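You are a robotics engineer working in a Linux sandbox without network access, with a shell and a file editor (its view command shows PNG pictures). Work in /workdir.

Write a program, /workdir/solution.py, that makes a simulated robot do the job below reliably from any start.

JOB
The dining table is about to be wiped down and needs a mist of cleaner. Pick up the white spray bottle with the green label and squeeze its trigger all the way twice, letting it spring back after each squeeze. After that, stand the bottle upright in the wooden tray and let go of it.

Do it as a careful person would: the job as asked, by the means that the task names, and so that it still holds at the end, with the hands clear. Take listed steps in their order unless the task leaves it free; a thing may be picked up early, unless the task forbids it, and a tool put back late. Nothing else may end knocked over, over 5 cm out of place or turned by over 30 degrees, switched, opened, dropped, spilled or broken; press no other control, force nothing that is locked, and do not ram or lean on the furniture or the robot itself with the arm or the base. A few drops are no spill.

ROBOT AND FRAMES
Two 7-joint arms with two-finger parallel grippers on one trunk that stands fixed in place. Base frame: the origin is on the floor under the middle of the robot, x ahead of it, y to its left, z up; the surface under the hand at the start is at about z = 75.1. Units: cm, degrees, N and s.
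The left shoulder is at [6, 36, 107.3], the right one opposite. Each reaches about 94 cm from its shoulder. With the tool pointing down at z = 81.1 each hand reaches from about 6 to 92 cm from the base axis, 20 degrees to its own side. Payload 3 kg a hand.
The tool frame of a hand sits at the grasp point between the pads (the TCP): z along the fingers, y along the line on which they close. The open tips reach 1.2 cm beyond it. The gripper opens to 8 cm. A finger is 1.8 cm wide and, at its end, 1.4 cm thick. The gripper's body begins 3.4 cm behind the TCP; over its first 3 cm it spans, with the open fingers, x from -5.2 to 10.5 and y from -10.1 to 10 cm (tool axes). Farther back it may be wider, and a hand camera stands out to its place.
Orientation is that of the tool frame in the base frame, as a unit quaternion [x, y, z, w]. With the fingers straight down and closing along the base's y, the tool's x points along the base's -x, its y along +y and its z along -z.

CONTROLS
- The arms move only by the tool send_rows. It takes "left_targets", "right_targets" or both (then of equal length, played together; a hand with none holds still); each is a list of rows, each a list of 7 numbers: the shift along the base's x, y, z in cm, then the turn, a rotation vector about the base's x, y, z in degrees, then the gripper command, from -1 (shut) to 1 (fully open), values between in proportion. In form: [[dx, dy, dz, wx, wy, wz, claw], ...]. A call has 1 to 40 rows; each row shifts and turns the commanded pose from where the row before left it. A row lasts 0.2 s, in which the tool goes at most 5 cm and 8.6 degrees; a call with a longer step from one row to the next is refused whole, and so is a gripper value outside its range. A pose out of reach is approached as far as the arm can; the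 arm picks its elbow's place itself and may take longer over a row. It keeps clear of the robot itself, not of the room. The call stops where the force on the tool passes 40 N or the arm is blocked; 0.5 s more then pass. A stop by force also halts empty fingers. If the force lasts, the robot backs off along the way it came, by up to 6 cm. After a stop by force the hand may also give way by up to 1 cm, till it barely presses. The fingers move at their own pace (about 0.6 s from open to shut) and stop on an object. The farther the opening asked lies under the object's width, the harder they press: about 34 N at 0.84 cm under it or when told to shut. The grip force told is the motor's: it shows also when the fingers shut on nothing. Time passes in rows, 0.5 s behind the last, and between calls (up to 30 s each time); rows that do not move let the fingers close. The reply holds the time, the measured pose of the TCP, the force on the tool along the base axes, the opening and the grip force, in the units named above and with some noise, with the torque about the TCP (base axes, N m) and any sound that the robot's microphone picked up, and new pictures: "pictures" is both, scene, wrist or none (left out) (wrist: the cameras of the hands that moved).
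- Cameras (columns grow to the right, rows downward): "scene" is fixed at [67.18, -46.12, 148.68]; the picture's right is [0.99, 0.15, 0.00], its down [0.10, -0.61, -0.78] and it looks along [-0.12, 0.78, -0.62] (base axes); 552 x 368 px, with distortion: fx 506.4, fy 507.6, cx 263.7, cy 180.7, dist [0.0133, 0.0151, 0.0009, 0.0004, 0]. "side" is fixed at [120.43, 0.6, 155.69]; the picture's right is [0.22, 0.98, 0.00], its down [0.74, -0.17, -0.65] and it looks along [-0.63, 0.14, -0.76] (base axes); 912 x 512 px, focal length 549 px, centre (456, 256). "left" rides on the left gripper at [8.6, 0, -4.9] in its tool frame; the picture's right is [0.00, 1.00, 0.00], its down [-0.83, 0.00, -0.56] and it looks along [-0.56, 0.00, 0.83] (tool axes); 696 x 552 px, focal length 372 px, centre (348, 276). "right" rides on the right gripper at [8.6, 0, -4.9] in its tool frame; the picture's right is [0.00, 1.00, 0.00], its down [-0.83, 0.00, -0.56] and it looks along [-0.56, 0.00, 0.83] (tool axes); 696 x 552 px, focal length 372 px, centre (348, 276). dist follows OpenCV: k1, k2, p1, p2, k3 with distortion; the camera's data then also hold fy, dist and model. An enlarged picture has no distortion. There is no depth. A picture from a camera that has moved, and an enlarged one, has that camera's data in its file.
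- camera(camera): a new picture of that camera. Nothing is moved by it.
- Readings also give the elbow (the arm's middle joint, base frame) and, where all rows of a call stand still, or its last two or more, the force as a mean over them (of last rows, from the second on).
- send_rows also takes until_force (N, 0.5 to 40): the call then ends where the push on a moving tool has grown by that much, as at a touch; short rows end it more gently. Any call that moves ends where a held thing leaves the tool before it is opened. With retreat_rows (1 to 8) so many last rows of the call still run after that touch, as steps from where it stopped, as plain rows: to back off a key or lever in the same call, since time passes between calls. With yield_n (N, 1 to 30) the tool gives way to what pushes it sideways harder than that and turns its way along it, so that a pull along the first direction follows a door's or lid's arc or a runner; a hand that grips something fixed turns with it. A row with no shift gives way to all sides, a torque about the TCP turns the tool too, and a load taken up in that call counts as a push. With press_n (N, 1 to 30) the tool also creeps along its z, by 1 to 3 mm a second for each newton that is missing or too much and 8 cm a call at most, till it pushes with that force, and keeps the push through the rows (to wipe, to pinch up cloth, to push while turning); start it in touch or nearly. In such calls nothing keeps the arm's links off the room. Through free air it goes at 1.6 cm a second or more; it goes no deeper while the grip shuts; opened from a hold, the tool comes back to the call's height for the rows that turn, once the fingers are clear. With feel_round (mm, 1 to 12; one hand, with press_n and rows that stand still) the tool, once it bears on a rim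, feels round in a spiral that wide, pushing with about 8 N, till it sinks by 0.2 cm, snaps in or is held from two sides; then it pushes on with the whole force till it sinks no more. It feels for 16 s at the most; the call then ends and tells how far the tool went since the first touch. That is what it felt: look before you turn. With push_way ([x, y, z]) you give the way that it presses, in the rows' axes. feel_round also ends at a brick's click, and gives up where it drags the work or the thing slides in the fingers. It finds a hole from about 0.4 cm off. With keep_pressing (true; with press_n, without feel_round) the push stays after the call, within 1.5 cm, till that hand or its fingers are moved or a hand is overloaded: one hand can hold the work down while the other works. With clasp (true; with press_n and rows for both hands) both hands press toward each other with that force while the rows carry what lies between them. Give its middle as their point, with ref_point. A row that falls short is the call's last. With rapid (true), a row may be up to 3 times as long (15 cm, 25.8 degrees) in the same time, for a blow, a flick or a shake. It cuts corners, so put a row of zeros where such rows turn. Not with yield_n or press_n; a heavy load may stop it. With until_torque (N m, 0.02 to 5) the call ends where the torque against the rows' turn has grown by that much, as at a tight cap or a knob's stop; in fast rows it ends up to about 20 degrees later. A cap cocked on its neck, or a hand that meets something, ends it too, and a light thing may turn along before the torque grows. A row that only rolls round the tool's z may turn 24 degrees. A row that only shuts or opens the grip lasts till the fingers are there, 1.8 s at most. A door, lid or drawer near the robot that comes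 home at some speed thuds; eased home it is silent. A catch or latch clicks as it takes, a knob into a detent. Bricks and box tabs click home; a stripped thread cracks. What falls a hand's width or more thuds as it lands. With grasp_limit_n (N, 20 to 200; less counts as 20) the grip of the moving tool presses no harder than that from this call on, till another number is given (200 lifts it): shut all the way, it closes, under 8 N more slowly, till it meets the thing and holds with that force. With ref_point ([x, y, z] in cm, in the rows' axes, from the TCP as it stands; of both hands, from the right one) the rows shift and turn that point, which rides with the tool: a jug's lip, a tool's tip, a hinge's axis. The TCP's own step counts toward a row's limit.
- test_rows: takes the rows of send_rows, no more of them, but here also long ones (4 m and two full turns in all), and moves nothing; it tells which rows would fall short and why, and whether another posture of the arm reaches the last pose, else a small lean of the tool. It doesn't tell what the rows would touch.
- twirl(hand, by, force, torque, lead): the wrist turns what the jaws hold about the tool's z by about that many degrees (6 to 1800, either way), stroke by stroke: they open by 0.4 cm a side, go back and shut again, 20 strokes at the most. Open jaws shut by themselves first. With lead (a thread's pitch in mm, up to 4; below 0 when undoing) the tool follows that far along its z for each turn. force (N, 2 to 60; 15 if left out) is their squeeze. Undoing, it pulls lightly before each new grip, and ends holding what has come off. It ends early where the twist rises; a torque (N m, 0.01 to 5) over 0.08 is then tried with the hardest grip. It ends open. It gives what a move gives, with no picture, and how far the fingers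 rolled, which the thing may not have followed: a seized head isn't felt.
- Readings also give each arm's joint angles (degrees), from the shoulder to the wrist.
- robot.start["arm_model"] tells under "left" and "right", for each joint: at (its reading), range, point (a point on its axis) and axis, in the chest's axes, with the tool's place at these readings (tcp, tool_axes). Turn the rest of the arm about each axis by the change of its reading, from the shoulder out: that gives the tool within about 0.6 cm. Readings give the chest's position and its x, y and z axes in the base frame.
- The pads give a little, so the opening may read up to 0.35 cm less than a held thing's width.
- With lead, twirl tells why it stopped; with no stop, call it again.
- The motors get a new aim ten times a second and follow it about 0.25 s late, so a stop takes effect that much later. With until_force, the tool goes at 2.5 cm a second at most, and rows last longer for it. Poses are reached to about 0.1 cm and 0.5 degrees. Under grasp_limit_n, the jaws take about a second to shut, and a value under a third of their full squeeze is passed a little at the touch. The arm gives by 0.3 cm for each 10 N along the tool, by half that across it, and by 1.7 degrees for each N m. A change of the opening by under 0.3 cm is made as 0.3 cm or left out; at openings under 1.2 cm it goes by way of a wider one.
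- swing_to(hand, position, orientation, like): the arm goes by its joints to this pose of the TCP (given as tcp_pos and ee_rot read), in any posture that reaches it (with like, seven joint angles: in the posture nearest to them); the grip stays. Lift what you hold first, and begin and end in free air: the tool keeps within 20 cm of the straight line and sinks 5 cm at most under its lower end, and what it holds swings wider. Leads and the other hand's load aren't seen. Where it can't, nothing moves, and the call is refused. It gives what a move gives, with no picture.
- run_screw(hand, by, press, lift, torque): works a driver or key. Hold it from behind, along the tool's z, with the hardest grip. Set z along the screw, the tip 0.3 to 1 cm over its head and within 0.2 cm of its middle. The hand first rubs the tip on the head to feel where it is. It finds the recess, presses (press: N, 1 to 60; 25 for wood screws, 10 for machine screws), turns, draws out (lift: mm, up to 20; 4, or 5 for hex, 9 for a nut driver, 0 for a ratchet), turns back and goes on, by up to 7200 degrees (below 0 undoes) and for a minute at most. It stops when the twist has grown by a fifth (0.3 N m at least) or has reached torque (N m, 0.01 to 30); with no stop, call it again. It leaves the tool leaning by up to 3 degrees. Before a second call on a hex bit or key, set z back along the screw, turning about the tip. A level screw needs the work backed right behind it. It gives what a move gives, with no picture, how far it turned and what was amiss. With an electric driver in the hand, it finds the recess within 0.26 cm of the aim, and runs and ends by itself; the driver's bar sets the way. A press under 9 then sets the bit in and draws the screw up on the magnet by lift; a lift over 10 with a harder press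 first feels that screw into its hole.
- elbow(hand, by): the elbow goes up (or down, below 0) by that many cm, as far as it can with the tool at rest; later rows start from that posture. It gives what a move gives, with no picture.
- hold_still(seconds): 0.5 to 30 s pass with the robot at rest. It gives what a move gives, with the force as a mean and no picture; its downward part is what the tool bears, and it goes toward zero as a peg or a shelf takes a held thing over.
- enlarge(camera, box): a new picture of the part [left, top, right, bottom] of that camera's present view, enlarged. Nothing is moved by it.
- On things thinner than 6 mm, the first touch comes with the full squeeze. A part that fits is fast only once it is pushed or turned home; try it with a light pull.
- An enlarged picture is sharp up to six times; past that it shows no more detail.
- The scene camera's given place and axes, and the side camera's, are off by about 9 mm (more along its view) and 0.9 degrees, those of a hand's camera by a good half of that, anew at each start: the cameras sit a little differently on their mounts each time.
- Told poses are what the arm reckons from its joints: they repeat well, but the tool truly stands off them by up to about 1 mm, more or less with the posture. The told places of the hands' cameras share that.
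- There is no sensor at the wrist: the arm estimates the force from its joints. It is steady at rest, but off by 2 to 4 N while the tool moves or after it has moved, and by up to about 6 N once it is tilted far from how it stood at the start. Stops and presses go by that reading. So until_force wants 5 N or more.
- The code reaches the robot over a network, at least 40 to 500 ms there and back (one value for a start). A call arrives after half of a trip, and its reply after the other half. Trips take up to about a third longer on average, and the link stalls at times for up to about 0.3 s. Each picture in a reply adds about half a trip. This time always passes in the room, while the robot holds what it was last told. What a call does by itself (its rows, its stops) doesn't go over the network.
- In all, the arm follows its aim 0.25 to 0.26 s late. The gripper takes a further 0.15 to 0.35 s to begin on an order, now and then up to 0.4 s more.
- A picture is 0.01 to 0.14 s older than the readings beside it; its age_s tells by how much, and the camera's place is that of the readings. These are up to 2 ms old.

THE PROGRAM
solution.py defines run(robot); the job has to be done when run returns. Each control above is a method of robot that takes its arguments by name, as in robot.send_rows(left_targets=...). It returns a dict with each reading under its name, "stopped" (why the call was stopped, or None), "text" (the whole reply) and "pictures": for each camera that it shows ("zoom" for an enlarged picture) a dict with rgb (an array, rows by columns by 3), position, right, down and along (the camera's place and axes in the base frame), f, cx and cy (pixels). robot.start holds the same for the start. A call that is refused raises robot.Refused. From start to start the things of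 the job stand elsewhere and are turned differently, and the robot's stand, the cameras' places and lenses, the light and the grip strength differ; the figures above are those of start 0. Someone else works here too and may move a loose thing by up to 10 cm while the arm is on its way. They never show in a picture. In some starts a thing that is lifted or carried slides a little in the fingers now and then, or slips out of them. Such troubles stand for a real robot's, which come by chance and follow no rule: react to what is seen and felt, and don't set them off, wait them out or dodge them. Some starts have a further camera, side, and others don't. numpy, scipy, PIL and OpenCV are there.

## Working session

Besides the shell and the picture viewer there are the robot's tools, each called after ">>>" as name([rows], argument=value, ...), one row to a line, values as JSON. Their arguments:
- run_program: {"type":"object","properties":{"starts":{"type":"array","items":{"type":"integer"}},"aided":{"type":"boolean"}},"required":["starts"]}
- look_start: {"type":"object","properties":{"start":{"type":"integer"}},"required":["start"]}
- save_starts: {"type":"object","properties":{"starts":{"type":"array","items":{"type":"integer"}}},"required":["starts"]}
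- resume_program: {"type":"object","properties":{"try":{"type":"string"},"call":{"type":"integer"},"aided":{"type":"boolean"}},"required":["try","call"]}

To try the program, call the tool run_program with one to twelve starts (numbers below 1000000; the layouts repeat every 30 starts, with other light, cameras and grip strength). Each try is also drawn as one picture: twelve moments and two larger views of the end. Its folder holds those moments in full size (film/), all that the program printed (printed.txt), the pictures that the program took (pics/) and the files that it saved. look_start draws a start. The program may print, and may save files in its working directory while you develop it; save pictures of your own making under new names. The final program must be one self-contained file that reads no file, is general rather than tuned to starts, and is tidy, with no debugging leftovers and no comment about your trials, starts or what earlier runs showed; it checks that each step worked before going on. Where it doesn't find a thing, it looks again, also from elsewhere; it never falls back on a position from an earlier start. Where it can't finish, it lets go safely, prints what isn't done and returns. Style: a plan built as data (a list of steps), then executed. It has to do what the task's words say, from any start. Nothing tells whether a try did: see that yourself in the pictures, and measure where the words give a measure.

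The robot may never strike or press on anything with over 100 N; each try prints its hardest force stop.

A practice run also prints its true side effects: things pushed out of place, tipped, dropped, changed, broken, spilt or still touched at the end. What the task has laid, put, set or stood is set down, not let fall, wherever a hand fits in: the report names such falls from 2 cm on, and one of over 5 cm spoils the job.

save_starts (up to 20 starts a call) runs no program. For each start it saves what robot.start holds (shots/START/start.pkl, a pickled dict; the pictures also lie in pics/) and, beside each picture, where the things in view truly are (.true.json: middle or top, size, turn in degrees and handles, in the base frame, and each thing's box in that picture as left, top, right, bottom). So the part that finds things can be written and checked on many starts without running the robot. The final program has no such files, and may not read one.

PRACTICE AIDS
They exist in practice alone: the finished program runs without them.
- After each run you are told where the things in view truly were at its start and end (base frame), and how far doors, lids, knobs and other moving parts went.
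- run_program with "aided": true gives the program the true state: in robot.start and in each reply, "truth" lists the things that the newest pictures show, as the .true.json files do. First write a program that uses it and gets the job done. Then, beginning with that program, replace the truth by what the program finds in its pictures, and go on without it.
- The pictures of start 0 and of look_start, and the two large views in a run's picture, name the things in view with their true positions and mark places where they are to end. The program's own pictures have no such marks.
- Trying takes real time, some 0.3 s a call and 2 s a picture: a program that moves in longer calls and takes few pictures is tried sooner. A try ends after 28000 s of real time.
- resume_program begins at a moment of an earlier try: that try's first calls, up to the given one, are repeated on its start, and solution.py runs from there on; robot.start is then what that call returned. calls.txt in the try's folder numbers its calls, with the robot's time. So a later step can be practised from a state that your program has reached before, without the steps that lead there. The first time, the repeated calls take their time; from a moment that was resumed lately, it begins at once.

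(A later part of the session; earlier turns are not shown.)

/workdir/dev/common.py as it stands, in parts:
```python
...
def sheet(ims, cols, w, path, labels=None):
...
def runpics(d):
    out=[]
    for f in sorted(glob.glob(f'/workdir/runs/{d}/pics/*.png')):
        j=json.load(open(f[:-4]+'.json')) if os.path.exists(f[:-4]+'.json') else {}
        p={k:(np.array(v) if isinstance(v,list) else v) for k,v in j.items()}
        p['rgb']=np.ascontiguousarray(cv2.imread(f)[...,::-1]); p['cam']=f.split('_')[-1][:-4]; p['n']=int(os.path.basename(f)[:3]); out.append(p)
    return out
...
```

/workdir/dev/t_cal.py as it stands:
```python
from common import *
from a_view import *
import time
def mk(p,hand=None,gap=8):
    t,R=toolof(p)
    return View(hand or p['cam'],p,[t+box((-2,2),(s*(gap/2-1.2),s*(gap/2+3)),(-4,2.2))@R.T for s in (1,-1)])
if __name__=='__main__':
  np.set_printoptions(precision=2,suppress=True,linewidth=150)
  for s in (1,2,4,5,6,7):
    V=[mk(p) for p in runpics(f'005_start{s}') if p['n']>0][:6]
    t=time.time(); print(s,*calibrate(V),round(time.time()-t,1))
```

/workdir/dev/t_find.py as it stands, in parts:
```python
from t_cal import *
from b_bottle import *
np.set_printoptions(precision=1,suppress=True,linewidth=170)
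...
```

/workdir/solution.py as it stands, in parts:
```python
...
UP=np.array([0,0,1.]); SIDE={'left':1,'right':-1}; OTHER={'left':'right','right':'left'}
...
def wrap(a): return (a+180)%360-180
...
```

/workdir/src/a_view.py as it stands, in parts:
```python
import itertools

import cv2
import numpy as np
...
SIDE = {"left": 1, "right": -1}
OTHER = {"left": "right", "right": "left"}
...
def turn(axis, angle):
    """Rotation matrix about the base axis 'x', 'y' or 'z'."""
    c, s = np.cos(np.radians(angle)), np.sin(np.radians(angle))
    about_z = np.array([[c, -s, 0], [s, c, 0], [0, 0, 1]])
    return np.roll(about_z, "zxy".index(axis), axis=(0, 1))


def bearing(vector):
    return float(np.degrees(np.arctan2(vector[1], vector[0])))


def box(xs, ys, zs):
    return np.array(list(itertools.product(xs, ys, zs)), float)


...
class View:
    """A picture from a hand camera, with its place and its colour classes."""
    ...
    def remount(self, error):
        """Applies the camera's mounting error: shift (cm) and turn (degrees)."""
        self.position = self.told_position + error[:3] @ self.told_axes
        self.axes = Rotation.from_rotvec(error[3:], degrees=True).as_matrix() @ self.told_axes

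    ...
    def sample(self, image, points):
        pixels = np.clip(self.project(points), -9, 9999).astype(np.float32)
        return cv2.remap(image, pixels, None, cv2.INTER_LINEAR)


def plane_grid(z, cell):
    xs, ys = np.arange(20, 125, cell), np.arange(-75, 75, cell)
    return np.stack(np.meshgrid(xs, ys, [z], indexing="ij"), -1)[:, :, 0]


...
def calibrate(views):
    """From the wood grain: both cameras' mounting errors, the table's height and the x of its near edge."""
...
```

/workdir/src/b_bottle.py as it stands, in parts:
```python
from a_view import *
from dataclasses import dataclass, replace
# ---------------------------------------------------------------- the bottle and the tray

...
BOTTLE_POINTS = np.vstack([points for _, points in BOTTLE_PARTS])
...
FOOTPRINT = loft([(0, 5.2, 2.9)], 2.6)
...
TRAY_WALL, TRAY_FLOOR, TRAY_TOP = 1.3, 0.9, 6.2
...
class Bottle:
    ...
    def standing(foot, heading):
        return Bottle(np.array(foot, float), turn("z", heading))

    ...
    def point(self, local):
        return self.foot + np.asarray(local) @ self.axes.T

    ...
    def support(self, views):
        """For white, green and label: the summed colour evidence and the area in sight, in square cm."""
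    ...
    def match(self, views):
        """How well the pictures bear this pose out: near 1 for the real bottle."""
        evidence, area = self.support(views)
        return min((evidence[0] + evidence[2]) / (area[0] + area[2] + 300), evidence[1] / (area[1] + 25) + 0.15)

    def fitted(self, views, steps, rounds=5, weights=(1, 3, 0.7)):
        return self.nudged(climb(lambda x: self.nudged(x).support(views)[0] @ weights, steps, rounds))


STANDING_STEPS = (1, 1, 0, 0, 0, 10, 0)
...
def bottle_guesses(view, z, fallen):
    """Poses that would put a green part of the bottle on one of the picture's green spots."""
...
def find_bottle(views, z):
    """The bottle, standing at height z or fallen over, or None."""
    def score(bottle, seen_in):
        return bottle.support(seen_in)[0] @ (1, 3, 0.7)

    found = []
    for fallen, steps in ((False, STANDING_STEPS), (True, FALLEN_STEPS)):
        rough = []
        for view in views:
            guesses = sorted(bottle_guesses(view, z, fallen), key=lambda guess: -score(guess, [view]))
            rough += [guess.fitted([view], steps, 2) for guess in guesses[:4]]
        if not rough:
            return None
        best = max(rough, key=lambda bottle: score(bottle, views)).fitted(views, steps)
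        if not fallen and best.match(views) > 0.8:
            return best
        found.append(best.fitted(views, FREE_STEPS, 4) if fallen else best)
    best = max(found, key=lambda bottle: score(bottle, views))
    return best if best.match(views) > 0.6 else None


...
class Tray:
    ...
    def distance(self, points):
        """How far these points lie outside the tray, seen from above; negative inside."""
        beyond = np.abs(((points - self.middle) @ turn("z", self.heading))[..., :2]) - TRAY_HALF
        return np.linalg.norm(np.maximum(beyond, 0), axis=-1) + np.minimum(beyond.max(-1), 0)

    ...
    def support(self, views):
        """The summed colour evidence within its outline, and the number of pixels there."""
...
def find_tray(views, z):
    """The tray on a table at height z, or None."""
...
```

```bash
cd /workdir/src; python3 - <<'E'
s=open('b_bottle.py').read()
s=s.replace('''            guesses = sorted(bottle_guesses(view, z, fallen), key=lambda guess: -score(guess, [view]))
''','''            guesses = [guess for guess in bottle_guesses(view, z, fallen) if np.linalg.norm(guess.foot[:2]) < 120]
            guesses.sort(key=lambda guess: -score(guess, [view]))
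''')
s=s.replace('''        if not rough:
            return None
''','''        if not rough:
            continue
''')
s=s.replace('''    best = max(found, key=lambda bottle: score(bottle, views))
    return best if best.match(views) > 0.6 else None
''','''    found = [b for b in found if b.match(views) > 0.7 and -1.5 < b.point(BOTTLE_POINTS)[:, 2].min() - z < 2.5]
    return max(found, key=lambda bottle: score(bottle, views), default=None)
''')
open('b_bottle.py','w').write(s)
E
cat > c_arms.py <<'E'
from b_bottle import *
# ---------------------------------------------------------------- the arms
# A hand's pose is [x, y, z, yaw, lean]. At yaw = lean = 0 the fingers point down and the camera is on the
# robot's side; lean raises the fingers about their closing line, till at 90 they point level along the yaw.

OPEN, SHUT = 8.0, 0.0
TRAVEL, CARRY, CREEP = (4.8, 8.2), (2.6, 6.0), (0.45, 2.0)  # the most cm and degrees in one row


class Setback(Exception):
    """A step did not work; the rest of the job is planned anew from what the cameras show."""


def tool_axes(pose):
    return turn("z", pose[3]) @ turn("y", -pose[4]) @ np.diag([-1.0, 1.0, -1.0])


def shifted(pose, shift):
    return pose + np.append(shift, (0, 0))


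def backed(pose, distance):
    return shifted(pose, -distance * tool_axes(pose)[:, 2])


def shoulder(hand):
    return np.array([6.0, 36.0 * SIDE[hand], 107.3])


def middle_yaw(hand, position):
    """The yaw at which the wrist's last joint is in the middle of its range."""
    return bearing(position - shoulder(hand)) - 45 * SIDE[hand]


def in_reach(hand, pose):
    """A quick estimate from the arm's stretch and the range of its last joint."""
    along = tool_axes(pose)[:, 2]
    flange = pose[:3] - 20.7 * along - shoulder(hand)
    stretch = np.hypot(flange @ along, np.linalg.norm(flange - (flange @ along) * along) - 8.8)
    return 28 < stretch < 70.5 and abs(pose[3] - middle_yaw(hand, pose[:3])) < 150


def ready_pose(hand):
    """Off to the hand's own side, with its camera on the middle of the table."""
    return np.array([48.0, 54.0 * SIDE[hand], 122.0, -62.0 * SIDE[hand], 5.0])


class Arms:
    """Moves the hands along poses and takes pictures with their cameras."""

    def __init__(self, robot):
        self.robot = robot
        self.state = robot.start
        self.opening = {hand: OPEN for hand in SIDE}
        self.mounts = {hand: np.zeros(6) for hand in SIDE}

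    def gap(self, hand):
        return self.state[hand + "_finger_gap"]

    def frame(self, hand):
        return np.array(self.state[hand + "_tcp_pos"]), Rotation.from_quat(self.state[hand + "_ee_rot"]).as_matrix()

    def pose(self, hand):
        position, axes = self.frame(hand)
        about = bearing(position - shoulder(hand)) + SIDE[hand] * self.state[hand + "_joint angles"][6]
        yaw = about + wrap(bearing(axes[:, 1]) - 90 - about)
        along = axes[:, 2] @ turn("z", yaw)
        return np.array([*position, yaw, np.degrees(np.arctan2(along[0], -along[2]))])

    def is_at(self, hand, pose):
        miss = self.pose(hand) - pose
        return np.linalg.norm(miss[:3]) < 1.0 and np.abs(wrap(miss[3:])).max() < 4

    def rows(self, hand, way, pace):
        """Rows through these poses that start and end gently."""
        poses = np.array([self.pose(hand), *way])
        legs = np.diff(poses, axis=0)
        lengths = np.maximum(np.linalg.norm(legs[:, :3], axis=1) / pace[0], np.linalg.norm(legs[:, 3:], axis=1) / pace[1])
        marks = np.append(0, np.cumsum(lengths + 1e-6))
        count = int(np.ceil(marks[-1])) + 2
        strides = np.minimum(np.minimum(np.arange(count), np.arange(count)[::-1]) + 1, 3)
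        position, axes = self.frame(hand)
        rows = []
        for mark in np.cumsum(strides) / strides.sum() * marks[-1]:
            pose = np.array([np.interp(mark, marks, column) for column in poses.T])
            spin = Rotation.from_matrix(tool_axes(pose) @ axes.T).as_rotvec(degrees=True)
            spin *= 8.5 / max(np.linalg.norm(spin), 8.5)
            rows.append([*(pose[:3] - position).tolist(), *spin.tolist(), self.claw(hand)])
            position, axes = pose[:3], Rotation.from_rotvec(spin, degrees=True).as_matrix() @ axes
        return rows

    def claw(self, hand):
        return 2 * self.opening[hand] / OPEN - 1

    def rest(self, hand, count):
        return [[0.0] * 6 + [self.claw(hand)]] * count

    def play(self, rows, **options):
        """Plays each hand's rows together; tells why they were stopped, if they were."""
        count = max(map(len, rows.values()))
        for first in range(0, count, 40):
            targets = {hand + "_targets": (own + self.rest(hand, count - len(own)))[first:first + 40]
                       for hand, own in rows.items()}
            self.state = self.robot.send_rows(**targets, **options)
            if self.state["stopped"]:
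                break
        return self.state["stopped"]

    def move(self, ways, pace=TRAVEL, **options):
        """Takes each hand along its way, and makes sure that it got there."""
        stopped = self.play({hand: self.rows(hand, way, pace) for hand, way in ways.items()}, **options)
        for hand, way in ways.items():
            if not stopped and not self.is_at(hand, way[-1]):
                stopped = self.play({hand: self.rest(hand, 3)})
            if not self.is_at(hand, way[-1]):
                raise Setback(stopped or f"the {hand} hand fell short of its aim")

    def feel(self, hand, pose, force):
        """Creeps toward the pose; tells whether a touch ended the move."""
        return bool(self.play({hand: self.rows(hand, [pose], CREEP)}, until_force=force))

    def can_follow(self, hand, way):
        reply = self.robot.test_rows(**{hand + "_targets": self.rows(hand, way, (20, 25))[:40]})
        return "fall short" not in reply["text"]

    def set_fingers(self, hand, opening):
        self.opening[hand] = opening
        if self.play({hand: self.rest(hand, 1)}) or self.gap(hand) < opening - 0.3:
            self.play({hand: self.rest(hand, 2)})

    def look(self, hand):
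        position, axes = self.frame(hand)
        half = self.gap(hand) / 2
        fingers = [position + box((-1.8, 1.8), (s * (half - 0.9), s * (half + 2.8)), (-4, 2)) @ axes.T for s in (1, -1)]
        view = View(hand, self.robot.camera(camera=hand)["pictures"][hand], fingers)
        view.remount(self.mounts[hand])
        return view


@dataclass(frozen=True, eq=False)
class Grip:
    """How a hand holds the upright bottle."""
    hand: str
    at: np.ndarray  # the grasp point in the bottle's frame
    twist: float  # the hand's yaw less the bottle's heading
    lean: float
    opening: float = OPEN

    def pose(self, foot, heading):
        position = foot + turn("z", heading) @ self.at
        middle = middle_yaw(self.hand, position)
        return np.array([*position, middle + wrap(heading + self.twist - middle), self.lean])

    def bottle(self, pose):
        """Where the bottle is while the hand has this pose."""
        axes = turn("z", pose[3]) @ turn("y", self.lean - pose[4]) @ turn("z", -self.twist)
        return Bottle(pose[:3] - axes @ self.at, axes)

    def reaches(self, foot, heading):
        return in_reach(self.hand, self.pose(foot, heading))


def head_grip(hand, twist, lean):
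    """From above, on the flat sides of the spray head: this leaves the trigger free."""
    return Grip(hand, np.array([0, 0, 25.0 + abs(lean) / 45]), twist, lean)


def neck_grip(hand, twist, lean):
    """From the side, under the collar, with the fingers only half open so that they miss the trigger."""
    return Grip(hand, np.array([0, 0, 19.3]), twist, lean, 4.8)
E
cat > d_job.py <<'E'
from c_arms import *
# ---------------------------------------------------------------- the job

SQUEEZES = 2
ATTEMPTS = 8
LOW_LIFT, SPRAY_LIFT, RIM_LIFT = 4.0, 6.5, TRAY_TOP + 2.3  # heights of the bottle's foot over the table
STANDOFF = 7.5
PINCH_AT = np.array([1.45, 0, 21.2])  # midway between the trigger's face and the collar's back
PINCH_FOLLOW = 0.5  # how far that middle moves as the trigger comes in
PINCHED_GAP = (4.6, 5.42)  # from the collar's back to the trigger at its end stop

# Poses of the left and the right hand from which they look the table over.
LOOKOUTS = [
    ((62, 29, 126, 60, -34), (62, -21, 126, -60, -34)),
    ((62, 42, 124, -70, -5), (62, -38, 124, 70, -5)),
    ((56, 32, 132, -10, -15), (56, -14, 132, 10, -15)),
    ((68, 24, 128, -20, 10), (68, -20, 128, 0, 5)),
    ((42, 18, 136, 0, -20), (42, -30, 136, 0, -20)),
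    ((58, 6, 130, -30, -10), (56, -44, 130, -10, -10)),
]
SURVEYS = 3


class Job:
    """What is known about the table, and the steps of which plans are made."""

    def __init__(self, robot):
        self.arms = Arms(robot)
        self.table_z = self.edge_x = self.clutter = None
        self.bottle = self.tray = None
        self.grip = None  # set while the bottle is held
        self.near = set()  # hands whose fingers are at the bottle
        self.squeezes = 0

    # ---- looking

    def views_from(self, lookout):
        ways = {hand: [np.array(pose, float)] for hand, pose in zip(SIDE, lookout)}
        self.arms.play({hand: self.arms.rows(hand, way, TRAVEL) for hand, way in ways.items()})
        return [self.arms.look(hand) for hand in SIDE]

    def survey(self):
        """Calibrates the hand cameras and maps what lies on the table; returns the pairs of views."""
        pairs = []
        for lookout in LOOKOUTS:
            pairs.append(self.views_from(lookout))
            views = sum(pairs, [])
            result = calibrate(views) if len(pairs) >= SURVEYS else None
            if result:
                break
        else:
            raise Setback("the table top can't be made out")
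        self.arms.mounts, self.table_z, self.edge_x = result
        grid = plane_grid(self.table_z, 1.0)
        seen = sum(view.sample(view.clear, grid) for view in views)
        bright = sum(view.sample(view.clear * (view.rgb[..., 1] > 85), grid) for view in views)
        covered = ((seen >= 2) & (bright >= 0.8 * seen)).astype(np.uint8)
        self.clutter = grid[cv2.morphologyEx(covered, cv2.MORPH_OPEN, np.ones((3, 3), np.uint8)) > 0]
        return pairs

    def look_around(self):
        """Finds the tray and the bottle, going from lookout to lookout till both are seen."""
        first = self.table_z is None
        pairs = self.survey()[::-1] if first else []
        further = LOOKOUTS[SURVEYS - 1:] + LOOKOUTS[:SURVEYS - 1]
        self.bottle = self.tray = None
        for views in itertools.chain(pairs, map(self.views_from, further)):
            self.tray = self.tray or find_tray(views, self.table_z)
            self.bottle = self.bottle or self.locate_bottle(views)
            if self.bottle and self.tray:
                break
        else:
            raise Setback("the tray isn't in sight" if self.bottle else "the spray bottle isn't in sight")
        if first:
            apart = np.linalg.norm(self.clutter - self.bottle.foot, axis=1) > 10
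            self.clutter = self.clutter[apart & (self.tray.distance(self.clutter) > 4)]

    def locate_bottle(self, views):
        bottle = find_bottle(views, self.table_z + TRAY_FLOOR / 2)
        if bottle and bottle.tilt < 6 and self.tray:
            return Bottle.standing(self.ground(bottle.foot), bottle.heading).fitted(views, STANDING_STEPS)
        return bottle if self.tray else None

    def watch_tray(self, views):
        self.tray = find_tray(views, self.table_z) or self.tray

    def measure_hang(self):
        """The bottle as the free hand sees it hanging; the grip is corrected for any sliding."""
        view = self.arms.look(OTHER[self.grip.hand])
        pose = self.arms.pose(self.grip.hand)
        bottle = self.grip.bottle(pose).fitted([view], (0.6, 0, 0.6, 0, 4, 0, 0), weights=(0, 1, 0))
        evidence, area = bottle.support([view])
        if evidence[1] < 0.5 * area[1]:
            raise Setback("the trigger isn't where it should hang")
        along = tool_axes(pose)[:, 2] @ bottle.axes @ turn("z", self.grip.twist)
        self.grip = replace(self.grip, at=(pose[:3] - bottle.foot) @ bottle.axes,
                            lean=np.degrees(np.arctan2(along[0], -along[2])))
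        return bottle

    def trigger_pull(self):
        """By how many degrees the trigger is drawn in, as the pinching hand's camera sees it."""
        view = self.arms.look(OTHER[self.grip.hand])
        fits = [replace(self.held(), pull=pull).fitted([view], (0.3, 0, 0.3, 0, 0, 0, 4), 3, (0, 1, 0)) for pull in (0, 16)]
        return max(fits, key=lambda bottle: bottle.support([view])[0][1]).pull

    # ---- choosing places

    def ground(self, point):
        """The spot of the table, or of the tray's floor, under this point."""
        return np.append(point[:2], self.table_z + TRAY_FLOOR * (self.tray.distance(point) < 0))

    def raised(self, point, lift):
        return np.append(point[:2], self.table_z + lift)

    def wall_room(self, foot, heading):
        """The room between the bottle's foot and the tray's wall, on either side of it."""
        distances = self.tray.distance(Bottle.standing(foot, heading).point(FOOTPRINT))
        return max(distances.min(), -distances.max() - TRAY_WALL)

    def free_spots(self, start):
        """Spots of bare table with their costs, which favour short ways well in from the edge."""
        spots = box(range(46, 90, 2), range(-24, 26, 2), [self.table_z])
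        room = self.tray.distance(spots)
        if len(self.clutter):
            room = np.minimum(room, np.linalg.norm(spots[:, None] - self.clutter, axis=2).min(1))
        inward = spots[:, 0] - self.edge_x
        way = np.linalg.norm(spots - start, axis=1) + np.linalg.norm(spots - self.tray.middle, axis=1)
        costs = np.maximum(26 - inward, 0) + 0.5 * np.maximum(11 - room, 0) + 0.15 * way
        return [(costs[i], spots[i]) for i in np.argsort(costs) if room[i] > 7.5 and inward[i] > 5]

    def spray_place(self, grip, start):
        """(cost, spot, heading) for spraying over bare table where both hands get at the bottle, or None."""
        places = []
        for (cost, spot), heading in itertools.product(self.free_spots(start), (0, -15, 15, -30, 30)):
            jet = spot + np.outer((15, 30, 45), turn("z", heading)[:, 0])
            places.append((cost + 0.05 * abs(heading) + 0.5 * max(10 - self.tray.distance(jet).min(), 0), spot, heading))
        for cost, spot, heading in sorted(places, key=lambda place: place[0]):
            bottle = Bottle.standing(self.raised(spot, RIM_LIFT), heading)
            if grip.reaches(bottle.foot, heading) and in_reach(OTHER[grip.hand], pinch_pose(bottle, OTHER[grip.hand])):
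                return cost, spot, heading
        return None

    def tray_place(self, grip, start, start_heading):
        """(cost, spot, heading) for standing the bottle well clear of the tray's walls, or None."""
        places = []
        for offset in box(range(-16, 17, 2), range(-10, 11, 2), [TRAY_FLOOR]):
            spot = self.tray.middle + turn("z", self.tray.heading) @ offset
            for swing in (0, -30, 30, -60, 60):
                room = self.wall_room(spot, start_heading + swing)
                if room > 3:
                    cost = 1.5 * max(8 - room, 0) + 0.1 * np.linalg.norm(spot - start) + 0.03 * abs(swing)
                    places.append((cost + 0.12 * np.linalg.norm(offset), spot, start_heading + swing))
        places.sort(key=lambda place: place[0])
        return next((place for place in places if grip.reaches(self.raised(place[1], RIM_LIFT), place[2])), None)

    def relay_place(self, grip, start, start_heading):
        """(cost, spot, heading) for standing the bottle where the hand nearest the tray can take it, or None."""
        taker = head_grip(min(SIDE, key=lambda hand: np.linalg.norm(shoulder(hand) - self.tray.middle)), 0, 0)
        for (cost, spot), swing in itertools.product(self.free_spots(start), (0, -30, 30, -60, 60)):
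            foot, heading = self.raised(spot, RIM_LIFT + 1), start_heading + swing
            if grip.reaches(foot, heading) and taker.reaches(foot, heading):
                return cost, spot, heading
        return None

    # ---- planning

    def plan(self):
        """The steps that are left, as a list of (step, arguments)."""
        if self.bottle.tilt >= 6:
            return [(self.stand_up, ()), (self.set_down, ())]
        to_spray = SQUEEZES - self.squeezes
        if not to_spray and self.tray.distance(self.bottle.point(FOOTPRINT)).max() < 0:
            return []
        spraying = [(self.aim, ()), (self.reach_for_trigger, ()), *[(self.squeeze, ())] * to_spray,
                    (self.leave_trigger, ())] if to_spray else []
        grip = self.direct_grip(to_spray)
        if grip:
            return [(self.pick_up, (grip,)), *spraying, (self.carry_to_tray, ()), (self.set_down, ())]
        return [(self.pick_up, (self.relay_grip(),)), (self.carry_to_other_hand, ()), (self.set_down, ())]

    def approach(self, grip):
        """The way to the standing bottle: over it, in front of it, at it."""
        grasp = grip.pose(self.bottle.foot, self.bottle.heading)
        before = backed(grasp, STANDOFF)
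        return [shifted(before, UP * max(self.table_z + 33 + abs(grip.lean) / 9 - before[2], 0)), before, grasp]

    def can_take(self, grip):
        return all(in_reach(grip.hand, pose) for pose in self.approach(grip)) and grip.reaches(
            self.bottle.foot + LOW_LIFT * UP, self.bottle.heading)

    def direct_grip(self, to_spray):
        """The best grip that serves from here to the tray, or None."""
        routes = []
        for grip in itertools.starmap(head_grip, itertools.product(SIDE, (0, 180), (0, 15, -15))):
            places = [(0.15 * abs(grip.lean) + grip.twist / 90, self.bottle.foot, self.bottle.heading)]
            if not self.can_take(grip):
                continue
            if to_spray:
                places.append(self.spray_place(grip, self.bottle.foot))
            if places[-1]:
                places.append(self.tray_place(grip, *places[-1][1:]))
            if places[-1]:
                way = self.approach(grip) + [grip.pose(self.raised(spot, RIM_LIFT), to) for _, spot, to in places[1:]]
                swing = np.abs(np.diff([pose[3] for pose in way])).sum()
                routes.append((sum(place[0] for place in places) + 0.02 * swing, grip, way))
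        routes.sort(key=lambda route: route[0])
        return next((grip for _, grip, way in routes if self.arms.can_follow(grip.hand, way)), None)

    def relay_grip(self):
        """Any grip with which the bottle can be brought nearer."""
        grips = [head_grip(hand, twist, lean) for lean in (0, 15, -15, 30, -30) for hand in SIDE for twist in (0, 180)]
        grips += [neck_grip(hand, side + slant, 78) for slant in (0, 15, -15) for hand in SIDE for side in (90, -90)]
        for grip in filter(self.can_take, grips):
            place = self.relay_place(grip, self.bottle.foot, self.bottle.heading)
            if place and self.arms.can_follow(grip.hand, self.approach(grip) + [grip.pose(*place[1:])]):
                return grip
        raise Setback("the spray bottle is out of reach")

    # ---- holding and carrying

    def held(self):
        """Where the held bottle is; a setback if it has left the fingers."""
        if not self.holding():
            raise Setback("the bottle isn't in the fingers")
        return self.grip.bottle(self.arms.pose(self.grip.hand))

    def holding(self):
        return self.grip is not None and 1.7 < self.arms.gap(self.grip.hand) < 3.6

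    def pick_up(self, grip):
        hand, planned = grip.hand, self.bottle
        self.arms.move({hand: self.approach(grip)[:2]})
        views = [self.arms.look(hand)]
        self.bottle = planned.fitted(views, STANDING_STEPS)
        if self.bottle.match(views) < 0.65 or np.linalg.norm(self.bottle.foot - planned.foot) > 2.5:
            raise Setback("the bottle is no longer where it stood")
        _, before, grasp = self.approach(grip)
        self.arms.opening[hand] = grip.opening
        self.arms.move({hand: [backed(before, -2.5)]}, CARRY)
        self.near.add(hand)
        self.close_in(hand, grasp)
        views = [self.arms.look(hand)]
        evidence, area = self.bottle.support(views)
        if evidence[0] < 0.6 * area[0]:
            raise Setback("the bottle isn't between the fingers")
        self.watch_tray(views + [self.arms.look(OTHER[hand])])
        self.arms.set_fingers(hand, SHUT)
        self.grip = grip
        self.held()

    def close_in(self, hand, pose):
        """Brings open fingers round the bottle, and stops if they meet anything."""
        for _ in range(2):
            if not self.arms.feel(hand, pose, 8) and self.arms.is_at(hand, pose):
                return
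        raise Setback(f"the {hand} hand was stopped short of the bottle")

    def carry(self, spot, heading, lift):
        """Carries the bottle upright and close over the table, higher only where the tray's wall is in the way."""
        hand, bottle = self.grip.hand, self.held()
        start, goal = self.arms.pose(hand), self.grip.pose(self.raised(spot, lift), heading)
        passing = [self.grip.bottle(pose) for pose in np.linspace(start, goal, 30)]
        clear = min(self.wall_room(b.foot, b.heading) for b in passing) > min(2.0, self.wall_room(bottle.foot, bottle.heading) - 0.2)
        level = self.table_z + self.grip.at[2] + (LOW_LIFT if clear and lift < RIM_LIFT else RIM_LIFT)
        way = [np.array([*pose[:2], level, *pose[3:]]) for pose in (start, goal)]
        self.arms.move({hand: way + [goal]}, CARRY)
        self.held()

    def carry_to(self, place, lift):
        if place is None:
            raise Setback("no place for the bottle is in reach of this grip")
        self.carry(place[1], place[2], lift)

    def aim(self):
        self.carry_to(self.spray_place(self.grip, self.held().foot), SPRAY_LIFT)

    def carry_to_other_hand(self):
        self.carry_to(self.relay_place(self.grip, self.held().foot, self.held().heading), LOW_LIFT)

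    def carry_to_tray(self):
        for _ in range(3):
            self.carry_to(self.tray_place(self.grip, self.held().foot, self.held().heading), RIM_LIFT)
            self.watch_tray([self.arms.look(hand) for hand in SIDE])
            if self.tray.distance(self.held().point(FOOTPRINT)).max() < -TRAY_WALL - 1.5:
                return
        raise Setback("the bottle isn't over the tray")

    def lower(self, hand, height):
        """Lowers the hand till what it holds, about this high in the air, is felt to stand; tells whether it does."""
        goal = shifted(self.arms.pose(hand), -height * UP)
        if height > 4:
            self.arms.play({hand: self.arms.rows(hand, [shifted(goal, 3 * UP)], CARRY)})
        last = np.inf
        for _ in range(5):
            if not self.arms.feel(hand, shifted(goal, -1.5 * UP), 7) or self.arms.gap(hand) < 1.7:
                break
            if last - self.arms.pose(hand)[2] < 0.4:
                return True
            last = self.arms.pose(hand)[2]
        return False

    def set_down(self):
        hand, foot = self.grip.hand, self.held().foot
        stands = self.lower(hand, foot[2] - self.ground(foot)[2])
        self.held()
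        if not stands:
            raise Setback("the bottle was not felt to touch down")
        self.let_go(hand)

    def let_go(self, hand):
        """Opens the fingers and takes the hand off the bottle, straight back and then up."""
        opening = OPEN
        if self.grip and self.grip.hand == hand:
            opening, self.grip = self.grip.opening, None
        if self.arms.opening[hand] == SHUT:
            self.arms.set_fingers(hand, opening)
        self.near.discard(hand)
        clear = backed(self.arms.pose(hand), STANDOFF)
        above = shifted(clear, UP * max(self.table_z + 33 + abs(clear[4]) / 9 - clear[2], 0))
        self.arms.play({hand: self.arms.rows(hand, [clear, above], CARRY)})
        self.arms.opening[hand] = OPEN

    def stand_up(self):
        raise Setback("the bottle has fallen over")

    # ---- the trigger

    def reach_for_trigger(self):
        """Puts the free hand's open fingers before the trigger and behind the collar."""
        hand = OTHER[self.grip.hand]
        pinch = pinch_pose(self.held(), hand)
        self.arms.move({hand: [shifted(backed(pinch, 17), 3 * UP), backed(pinch, STANDOFF)]})
        self.held()
        pinch = pinch_pose(self.measure_hang(), hand)
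        self.near.add(hand)
        self.arms.move({hand: [backed(pinch, 3.5)]}, CARRY)
        self.held()
        self.close_in(hand, pinch)

    def squeeze(self):
        """Pinches the trigger to its end stop against the collar, then lets it spring back."""
        hand = OTHER[self.grip.hand]
        rest = self.arms.pose(hand)
        follow = -PINCH_FOLLOW * self.held().axes[:, 0]
        self.arms.opening[hand] = SHUT
        for share in (1.0, 1.6):
            self.arms.play({hand: self.arms.rows(hand, [shifted(rest, share * follow)], CARRY) + self.arms.rest(hand, 2)})
            if self.arms.gap(hand) < PINCHED_GAP[1]:
                break
        self.held()
        self.trigger_pull()  # DEV
        if not PINCHED_GAP[0] < self.arms.gap(hand) < PINCHED_GAP[1]:
            raise Setback("the trigger did not come in all the way")
        self.squeezes += 1
        self.arms.opening[hand] = OPEN
        for _ in range(2):
            self.arms.play({hand: self.arms.rows(hand, [rest], CARRY) + self.arms.rest(hand, 2)})
            if self.arms.gap(hand) > OPEN - 0.5 and self.trigger_pull() < 5:
                return
        raise Setback("the trigger was not seen to spring back")

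    def leave_trigger(self):
        hand = OTHER[self.grip.hand]
        self.arms.move({hand: [backed(self.arms.pose(hand), 13), ready_pose(hand)]})
        self.near.discard(hand)
        self.held()

    # ---- between plans

    def stand_ready(self):
        self.arms.play({hand: self.arms.rows(hand, [ready_pose(hand)], TRAVEL) for hand in SIDE})

    def make_safe(self):
        """Stands the bottle down if a hand still has it, and takes both hands clear."""
        for hand in sorted(self.near, key=lambda hand: self.grip is not None and hand == self.grip.hand):
            if self.grip and hand != self.grip.hand and not self.holding() and self.arms.opening[hand] == SHUT:
                self.lower(hand, self.arms.pose(hand)[2] - PINCH_AT[2] - self.table_z)
            elif self.holding() and hand == self.grip.hand:
                foot = self.held().foot
                self.lower(hand, foot[2] - self.ground(foot)[2])
            self.let_go(hand)

    def undone(self):
        left = [f"{SQUEEZES - self.squeezes} of {SQUEEZES} squeezes"] if self.squeezes < SQUEEZES else []
        return " and ".join(left + ["standing the bottle in the tray"])


def pinch_pose(bottle, hand):
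    """The level pose in which this hand, coming from its own side, has trigger and collar between its pads."""
    return np.array([*bottle.point(PINCH_AT + (0, 0.15 * SIDE[hand], 0)), bottle.heading - 90 * SIDE[hand], 90])


def run(robot):
    job = Job(robot)
    for _ in range(ATTEMPTS):
        try:
            job.look_around()
            job.stand_ready()
            plan = job.plan()
            if not plan:
                print("Done: the trigger was squeezed twice and the bottle stands in the tray.")
                return
            for step, arguments in plan:
                step(*arguments)
        except (Setback, robot.Refused) as setback:
            print("Setback:", setback)
            job.make_safe()
    print("Not done:", job.undone())
E
cat > z_dev.py <<'E'


# ---- DEV hooks
import json, time, traceback
_LOG = open("log.txt", "w")
def log(*a):
    print(*a, file=_LOG, flush=True)
def _r(a, n=1):
    return np.round(np.asarray(a, float), n).tolist()
def _truth(reply):
    out = ""
    for t in reply.get("truth") or []:
        if t["name"] == "spray bottle": out += f" B{t['centre']} h{wrap(t['yaw'] + 180):.0f} t{t['tilt']}"
        if t["name"] == "spray bottle trigger": out += f" trig {t['now']}"
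        if t["name"] == "wooden tray": out += f" T{t['centre'][:2]} {t['yaw']:.0f}"
    return out
class _Spy:
    def __init__(self, robot):
        self._r = robot; self.start = robot.start; self.Refused = robot.Refused
    def __getattr__(self, name):
        def call(**k):
            try:
                r = getattr(self._r, name)(**k)
            except self._r.Refused as e:
                log("   REFUSED", name, e); raise
            if name == "camera": log("   PIC", k["camera"], _truth(r))
            elif name == "test_rows": log("   TEST", list(k)[0], r["text"][:200])
            else:
                hands = [h for h in SIDE if h + "_targets" in k or k.get("hand") == h]
                ex = [l[:90] for l in r["text"].split("\n") if not l.startswith(("left_", "right_", "chest", "clock")) and "joints allow" not in l]
                log("  ", r["clock"], name[:5], *[f"{h[0]}{_r(r[h + '_tcp_pos'])} n{len(k.get(h + '_targets', []))} q{[round(v) for v in r[h + '_joint angles']]}" for h in hands],
                    "F", _r(r["left_force"], 0), _r(r["right_force"], 0), "gap", r["left_finger_gap"], r["right_finger_gap"], "g", round(r["left_grip_force"]), round(r["right_grip_force"]), _truth(r).split(" T[")[0], *ex)
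            return r
        return call
def _show(v):
    if isinstance(v, Bottle): return f"Bottle(mid {_r(v.point((0, 0, 13.5)), 2)} h{v.heading:.1f} t{v.tilt:.1f})"
    if isinstance(v, Tray): return f"Tray({_r(v.middle[:2])} {v.heading:.0f})"
    if isinstance(v, Grip): return f"Grip({v.hand} {_r(v.at, 2)} tw{v.twist:.0f} lean{v.lean:.1f})"
    if isinstance(v, (tuple, list)): return "(" + ", ".join(map(_show, v)) + ")"
    if isinstance(v, (np.ndarray, float)): return str(_r(v))
    if isinstance(v, View): return v.hand
    return str(v)
def _wrap(name):
    f = getattr(Job, name)
    def g(self, *a):
        log(">", name, _show(a))
        try:
            r = f(self, *a)
        except Setback as e:
            log("< SETBACK", name, e); raise
        extra = {"look_around": lambda: (self.bottle, self.tray, self.table_z, self.edge_x, len(self.clutter)), "pick_up": lambda: self.bottle,
                 "watch_tray": lambda: (self.tray, round(find_tray.cover * 100)), "measure_hang": lambda: self.grip}.get(name)
        if r is not None or extra: log("<", name, _show(r), _show(extra()) if extra else "")
        return r
    setattr(Job, name, g)
for _n in "look_around watch_tray measure_hang trigger_pull pick_up carry set_down stand_up reach_for_trigger squeeze leave_trigger make_safe".split():
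    if hasattr(Job, _n): _wrap(_n)
_match = Bottle.match
def _m(self, views):
    r = _match(self, views); log("   match", round(r, 2), _show(self)); return r
Bottle.match = _m
_run = run
def run(robot):
    try:
        _run(_Spy(robot))
    except Exception:
        log(traceback.format_exc()); raise
E
cat > ../build.py <<'E'
import sys,re
dev=sys.argv[1:]
out=''
import os
if os.path.exists('/workdir/src/head.txt'): out=open('/workdir/src/head.txt').read()
for i,f in enumerate(('a_view','b_bottle','c_arms','d_job')):
    s=open(f'/workdir/src/{f}.py').read()
    s=re.sub(r'^from [abc]_\w+ import \*\n','',s,flags=re.M).replace('from dataclasses import dataclass, replace\n','')
    if i==0: s=s.replace('import itertools\n','import itertools\nfrom dataclasses import dataclass, replace\n',1)
    out+=('\n\n' if i else '')+s
if dev:
    for f in dev: out+=open(f'/workdir/src/{f}.py').read()
else: out=''.join(l for l in out.splitlines(True) if '# DEV' not in l)
open('/workdir/solution.py','w').write(out); compile(out,'s','exec')
E
cd ..; python3 build.py z_dev; wc -l solution.py
```

```text
1020 solution.py
```

>>> run_program(starts=[3,8,11,13], aided=true)

```text
start 3: the program ran to its end; ended at 72 s after 44 calls; force stops 0; side effects: none; picture: runs/006_start3/film.png
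truly, at the start (base frame, cm): spray bottle middle [54.6, -23.5, 88.6], turned 143.0 degrees; spray bottle trigger middle [57.5, -25.7, 97.6], turned to -0.0 degrees (shut 0.0, open 20.0); wooden tray middle [63.7, 8.2, 78.2], turned 26.0 degrees; dirty fork middle [52.0, -51.7, 76.2], turned -8.0 degrees
truly, at the end (base frame, cm): spray bottle middle [65.0, 6.0, 89.5], turned -180.0 degrees; spray bottle trigger middle [68.6, 6.0, 98.5], turned to -0.0 degrees (shut 0.0, open 20.0); wooden tray middle [63.7, 8.2, 78.2], turned 26.0 degrees
truly, parts that move: spray bottle trigger turns from 0 (shut) to 20 (open) degrees: -0 at the start, -0 to 20 on the way, -0 at the end
Done: the trigger was squeezed twice and the bottle stands in the tray.

start 8: the program ran to its end; ended at 102 s after 53 calls; force stops 0; side effects: none; picture: runs/006_start8/film.png
truly, at the start (base frame, cm): spray bottle middle [61.3, -13.2, 88.6], turned 175.0 degrees; spray bottle trigger middle [65.0, -13.6, 97.6], turned to -0.0 degrees (shut 0.0, open 20.0); wooden tray middle [60.6, 36.2, 78.2], turned 101.0 degrees
truly, at the end (base frame, cm): spray bottle middle [61.8, 34.2, 89.5], turned 180.0 degrees; spray bottle trigger middle [65.5, 34.2, 98.5], turned to -0.0 degrees (shut 0.0, open 20.0); wooden tray middle [60.6, 36.2, 78.2], turned 101.0 degrees
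truly, parts that move: spray bottle trigger turns from 0 (shut) to 20 (open) degrees: -0 at the start, -0 to 20 on the way, -0 at the end
Done: the trigger was squeezed twice and the bottle stands in the tray.

start 11: the program ran to its end; ended at 114 s after 62 calls; force stops 0; side effects: none; picture: runs/006_start11/film.png
truly, at the start (base frame, cm): spray bottle middle [82.0, -11.0, 88.6], turned -99.0 degrees; spray bottle trigger middle [82.6, -7.3, 97.6], turned to -0.0 degrees (shut 0.0, open 20.0); wooden tray middle [62.9, 25.9, 78.2], turned -56.0 degrees
truly, at the end (base frame, cm): spray bottle middle [82.0, -11.0, 88.6], turned -99.0 degrees; spray bottle trigger middle [82.6, -7.3, 97.6], turned to -0.0 degrees (shut 0.0, open 20.0); wooden tray middle [62.9, 25.9, 78.2], turned -56.0 degrees
truly, parts that move: spray bottle trigger turns from 0 (shut) to 20 (open) degrees: -0 at the start, -0 to -0 on the way, -0 at the end
Setback: the bottle is no longer where it stood
Setback: the bottle is no longer where it stood
Setback: the bottle is no longer where it stood
Setback: the bottle is no longer where it stood
Setback: the bottle is no longer where it stood
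Setback: the bottle is no longer where it stood
Setback: the bottle is no longer where it stood
Setback: the bottle is no longer where it stood
Not done: 2 of 2 squeezes and standing the bottle in the tray

start 13: the program ran to its end; ended at 91 s after 50 calls; force stops 0; side effects: none; picture: runs/006_start13/film.png
truly, at the start (base frame, cm): spray bottle middle [80.7, -23.7, 88.6], turned -145.0 degrees; spray bottle trigger middle [83.7, -21.6, 97.6], turned to -0.0 degrees (shut 0.0, open 20.0); wooden tray middle [65.0, 16.5, 78.2], turned -84.0 degrees; dirty fork middle [52.0, -47.8, 76.2], turned -8.0 degrees
truly, at the end (base frame, cm): spray bottle middle [66.4, 11.4, 89.5], turned -180.0 degrees; spray bottle trigger middle [70.1, 11.4, 98.5], turned to -0.0 degrees (shut 0.0, open 20.0); wooden tray middle [65.0, 16.5, 78.2], turned -84.0 degrees
truly, parts that move: spray bottle trigger turns from 0 (shut) to 20 (open) degrees: -0 at the start, -0 to 20 on the way, -0 at the end
Done: the trigger was squeezed twice and the bottle stands in the tray.
```

```bash
cd /workdir; sed -E 's/ q\[[-0-9, ]+\]//g; s/\.0([],])/\1/g; s/send_ //; s/, /,/g' runs/006_start8/log.txt | cut -c1-200; echo; grep -A8 -m1 '> pick_up' runs/006_start11/log.txt | cut -c1-220
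```

```text
> look_around ()
   3.0 l[62,29,126] n11 r[62,-21,126] n11 F [-1,0,-0] [2,3,2] gap 8.0 8.0 g 0 0  B[61.3,-13.2,88.6] h-5 t0 trig -0.0
   PIC left  B[61.3,-13.2,88.6] h-5 t0 trig -0.0 T[60.6,36.2] 101
   PIC right  B[61.3,-13.2,88.6] h-5 t0 trig -0.0 T[60.6,36.2] 101
   9.2 l[62,42,124] n19 r[62,-38,123.9] n19 F [1,-0,-0] [0,3,-0] gap 8.0 8.0 g 0 0  B[61.3,-13.2,88.6] h-5 t0 trig -0.0
   PIC left  B[61.3,-13.2,88.6] h-5 t0 trig -0.0 T[60.6,36.2] 101
   PIC right  B[61.3,-13.2,88.6] h-5 t0 trig -0.0 T[60.6,36.2] 101
   13.6 l[56,32,132] n10 r[56,-14,132] n10 F [1,1,-0] [2,2,1] gap 8.0 8.0 g 0 0  B[61.3,-13.2,88.6] h-5 t0 trig -0.0
   PIC left  B[61.3,-13.2,88.6] h-5 t0 trig -0.0 T[60.6,36.2] 101
   PIC right  B[61.3,-13.2,88.6] h-5 t0 trig -0.0 T[60.6,36.2] 101
   match 0.76 Bottle(mid [61.09,-13.06,88.86] h-5.5 t0.0)
   match 0.76 Bottle(mid [61.09,-13.06,88.86] h-5.5 t0.0)
   match -0.33 Bottle(mid [63.92,-22.5,79.04] h-163.3 t94.0)
< look_around None (Bottle(mid [61.19,-13.07,88.41] h-5.3 t0.0),Tray([60.8,36.2] 101),74.9,42.2,653)
   20.9 l[48,54,121.9] n11 r[48,-54,122] n11 F [-1,2,-0] [2,1,1] gap 8.0 8.0 g 0 0  B[61.3,-13.2,88.6] h-5 t0 trig -0.0
   TEST left_targets every row is in reach
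> pick_up (Grip(left [0,0,25] tw0 lean0.0))
   26.7 l[61.2,-13.1,107.4] n17 F [-0,1,-1] [2,2,1] gap 8.0 8.0 g 0 0  B[61.3,-13.2,88.6] h-5 t0 trig -0.0
   PIC left  B[61.3,-13.2,88.6] h-5 t0 trig -0.0 T[60.6,36.2] 101
   match 0.82 Bottle(mid [61.12,-13.05,88.41] h-5.3 t0.0)
   29.0 l[61.1,-13,105] n3 F [-1,1,-0] [1,2,0] gap 8.0 8.0 g 0 0  B[61.3,-13.2,88.6] h-5 t0 trig -0.0
   32.7 l[61.2,-13.1,99.9] n14 F [-1,1,-0] [2,2,1] gap 8.0 8.0 g 0 0  B[61.3,-13.2,88.6] h-5 t0 trig -0.0
   PIC left  B[61.3,-13.2,88.6] h-5 t0 trig -0.0 T[60.6,36.2] 101
   PIC right  B[61.3,-13.2,88.6] h-5 t0 trig -0.0 T[60.6,36.2] 101
> watch_tray ((left,right))
< watch_tray None (Tray([60.8,36.2] 101),30)
   35.9 l[61.2,-13.1,99.9] n1 F [-1,0,-0] [2,2,1] gap 2.41 8.0 g 35 0  B[61.3,-13.2,88.6] h-5 t0 trig -0.0
< pick_up None Bottle(mid [61.12,-13.05,88.41] h-5.3 t0.0)
> carry ([70,2,74.9],0,6.5)
   39.3 l[70,2.1,106.3] n12 F [-1,1,-9] [1,2,1] gap 2.41 8.0 g 35 0  B[70.2,2,95] h0 t0 trig -0.0
> reach_for_trigger ()
   43.5 r[71.5,-5.5,102.5] n16 F [-2,0,-9] [2,3,1] gap 2.41 8.0 g 36 0  B[70.2,2,95] h0 t0 trig -0.0
> measure_hang ()
   PIC right  B[70.2,2,95] h0 t0 trig -0.0 T[60.6,36.2] 101
< measure_hang Bottle(mid [69.78,2.09,95.16] h0.2 t1.0) Grip(left [0.02,0,24.71] tw0 lean1.2)
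   45.9 r[71.4,-1.5,102.9] n4 F [-2,0,-9] [2,3,2] gap 2.41 8.0 g 35 0  B[70.2,2,95] h0 t0 trig -0.0
   48.8 r[71.4,1.9,102.8] n10 F [-2,0,-9] [3,3,2] gap 2.41 8.0 g 35 0  B[70.2,2,95] h0 t0 trig -0.0
> squeeze ()
   50.7 r[71,1.8,102.8] n5 F [-5,1,-6] [6,4,3] gap 2.41 5.29 g 34 34  B[70.3,1.9,95.1] h0 t1 trig 20.0 heard: click
> trigger_pull ()
   PIC right  B[70.3,1.9,95.1] h0 t1 trig 20.0 T[60.6,36.2] 101
< trigger_pull 20.0 
   53.3 r[71.3,1.9,102.9] n5 F [-1,-0,-7] [2,4,3] gap 2.41 8.0 g 35 0  B[70.3,2,95] h0 t0 trig -0.0
> trigger_pull ()
   PIC right  B[70.3,2,95] h0 t0 trig -0.0 T[60.6,36.2] 101
< trigger_pull -20.1 
> squeeze ()
   56.8 r[70.9,1.9,102.8] n5 F [-4,-0,-8] [6,3,2] gap 2.41 5.3 g 35 35  B[70.3,1.9,95] h0 t1 trig 20.0 heard: click
> trigger_pull ()
   PIC right  B[70.3,1.9,95] h0 t1 trig 20.0 T[60.6,36.2] 101
< trigger_pull 20.0 
   59.5 r[71.2,2,102.9] n5 F [0,1,-8] [2,3,2] gap 2.41 8.0 g 35 0  B[70.3,2,95] h0 t1 trig -0.0
> trigger_pull ()
   PIC right  B[70.3,2,95] h0 t1 trig -0.0 T[60.6,36.2] 101
< trigger_pull -10.5 
> leave_trigger ()
   64.5 r[48,-54.1,122] n16 F [-1,-0,-9] [2,2,2] gap 2.41 8.0 g 35 0  B[70.3,2,95] h0 t1 trig -0.0
> carry ([61.2,34.3,75.8],0.2,8.5)
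   68.8 l[61.2,34.3,108.1] n16 F [-0,0,-8] [2,2,1] gap 2.41 8.0 g 35 0  B[61.6,34.2,96.7] h0 t1 trig -0.0
   PIC left  B[61.7,34.2,96.8] h0 t1 trig -0.0 T[60.6,36.2] 101
   PIC right  B[61.7,34.1,96.7] h0 t1 trig -0.0 T[60.6,36.2] 101
> watch_tray ((left,right))
< watch_tray None (Tray([60.5,36.5] 101),73)
> set_down ()
   72.0 l[61.1,34.2,103.5] n4 F [-0,0,-8] [2,2,2] gap 2.41 8.0 g 35 0  B[61.6,34.2,92.1] h0 t1 trig -0.0
   74.8 l[61.3,34.2,101] n12 F [-1,1,-6] [2,2,2] gap 2.41 8.0 g 35 0  B[61.7,34.2,89.6] h0 t1 trig -0.0 stopped in row 9 (left hand): the force on the tool changed by as much as was asked; the c
   76.3 l[61.2,34.3,100.9] n7 F [-1,1,-6] [2,2,2] gap 2.41 8.0 g 35 0  B[61.6,34.2,89.6] h0 t1 trig -0.0 stopped in row 3 (left hand): the force on the tool changed by as much as was asked; the c
   78.0 l[61.2,34.2,101] n1 F [-1,0,-0] [2,2,1] gap 8.0 8.0 g 0 0  B[61.8,34.2,89.5] h0 t0 trig -0.0
   80.0 l[61.1,34.2,108.5] n5 F [1,1,-0] [2,2,1] gap 8.0 8.0 g 0 0  B[61.8,34.2,89.5] h0 t0 trig -0.0
> look_around ()
   83.1 l[56,32,132] n11 r[56,-14,132] n11 F [-0,1,0] [2,1,3] gap 8.0 8.0 g 0 0  B[61.8,34.2,89.5] h0 t0 trig -0.0
   PIC left  B[61.8,34.2,89.5] h0 t0 trig -0.0 T[60.6,36.2] 101
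   PIC right  B[61.8,34.2,89.5] h0 t0 trig -0.0 T[60.6,36.2] 101
   match 0.6 Bottle(mid [62,34.4,88.86] h0.4 t0.0)
   match 0.6 Bottle(mid [62,34.4,88.86] h0.4 t0.0)
   match -0.0 Bottle(mid [69.89,34.65,80.78] h14.6 t106.6)
   87.8 l[68,24,128] n6 r[68,-20,128] n6 F [-1,2,0] [2,1,0] gap 8.0 8.0 g 0 0  B[61.8,34.2,89.5] h0 t0 trig -0.0
   PIC left  B[61.8,34.2,89.5] h0 t0 trig -0.0 T[60.6,36.2] 101
   PIC right  B[61.8,34.2,89.5] h0 t0 trig -0.0 T[60.6,36.2] 101
   match 0.57 Bottle(mid [62.12,34.6,88.86] h-0.7 t0.0)
   match 0.57 Bottle(mid [62.12,34.6,88.86] h-0.7 t0.0)
   match 0.47 Bottle(mid [65.85,50.11,77.57] h12.4 t70.4)
   92.4 l[42,18,136] n9 r[42,-30,136] n9 F [-2,1,-1] [1,2,-1] gap 8.0 8.0 g 0 0  B[61.8,34.2,89.5] h0 t0 trig -0.0
   PIC left  B[61.8,34.2,89.5] h0 t0 trig -0.0 T[60.6,36.2] 101
   PIC right  B[61.8,34.2,89.5] h0 t0 trig -0.0 T[60.6,36.2] 101
   match 0.69 Bottle(mid [61.85,34.28,88.86] h-1.5 t0.0)
   match 0.69 Bottle(mid [61.85,34.28,88.86] h-1.5 t0.0)
   match -0.71 Bottle(mid [69.76,41.57,76.98] h155.0 t75.2)
   97.0 l[58,6,130] n7 r[56,-44,129.9] n7 F [-1,1,1] [2,3,1] gap 8.0 8.0 g 0 0  B[61.8,34.2,89.5] h0 t0 trig -0.0
   PIC left  B[61.8,34.2,89.5] h0 t0 trig -0.0 T[60.6,36.2] 101
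   PIC right  B[61.8,34.2,89.5] h0 t0 trig -0.0 T[60.6,36.2] 101
   match 0.92 Bottle(mid [62.05,34.5,88.86] h-1.1 t0.0)
< look_around None (Bottle(mid [61.92,34.19,89.31] h-0.2 t0.0),Tray([60.8,36.2] 101),74.9,42.2,653)
   102.0 l[48,54.1,122] n13 r[48.1,-54,122] n13 F [1,-0,-1] [2,0,2] gap 8.0 8.0 g 0 0  B[61.8,34.2,89.5] h0 t0 trig -0.0

> pick_up (Grip(right [0.0, 0.0, 25.67] tw0 lean30.0))
   22.7 send_ r[81.5, -14.8, 107.3] n14 q[8, 41, 2, 63, 30, 69, -81] F [-0.0, -1.0, -1.0] [2.0, -0.0, 1.0] gap 8.0 8.0 g 0 0  B[82.0, -11.0, 88.6] h81 t0 trig -0.0
   PIC right  B[82.0, -11.0, 88.6] h81 t0 trig -0.0 T[62.9, 25.9] -56
   match 0.16 Bottle(mid [81.98, -11.29, 88.57] h80.1 t0.0)
< SETBACK pick_up the bottle is no longer where it stood
> make_safe ()
> look_around ()
   26.7 send_ l[56.0, 32.0, 132.0] n13 q[-2, 5, 8, 72, -2, 117, -5] r[56.0, -14.2, 132.0] n13 q[29, 16, -9, 57, 6, 121, 12] F [1.0, 1.0, -0.0] [-2.0, -0.0, -1.0] gap 8.0 8.0 g 0 0  B[82.0, -11.0, 88.6] h81 t0 trig -0.0
   PIC left  B[82.0, -11.0, 88.6] h81 t0 trig -0.0 T[62.9, 25.9] -56
```

```bash
cd /workdir/dev; cat > ev.py <<'E'
from t_cal import *
def evim(v):
    o=np.zeros_like(v.rgb); c=lambda a:(np.clip(a,0,1)*255).astype(np.uint8)
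    o[...,0]=c(v.tan); o[...,1]=c(v.green); o[...,2]=c(v.white); o[v.clear==0]=70
    return o
if __name__=='__main__':
    ims=[];lab=[]
    for a in sys.argv[1:]:
        d,idx=a.split(':'); P=[p for p in runpics(d) if p['n']>0 and p['cam'] in SIDE]
        for i in idx.split(','):
            v=mk(P[int(i)]); ims+=[v.rgb,evim(v)]; lab+=[f'{d} {i}','']
    sheet(ims,6,320,'/tmp/a.png',lab)
E
python3 ev.py 006_start8:4,5,8,9,10,11,16,17 006_start11:6
```

```text
(no output)
```

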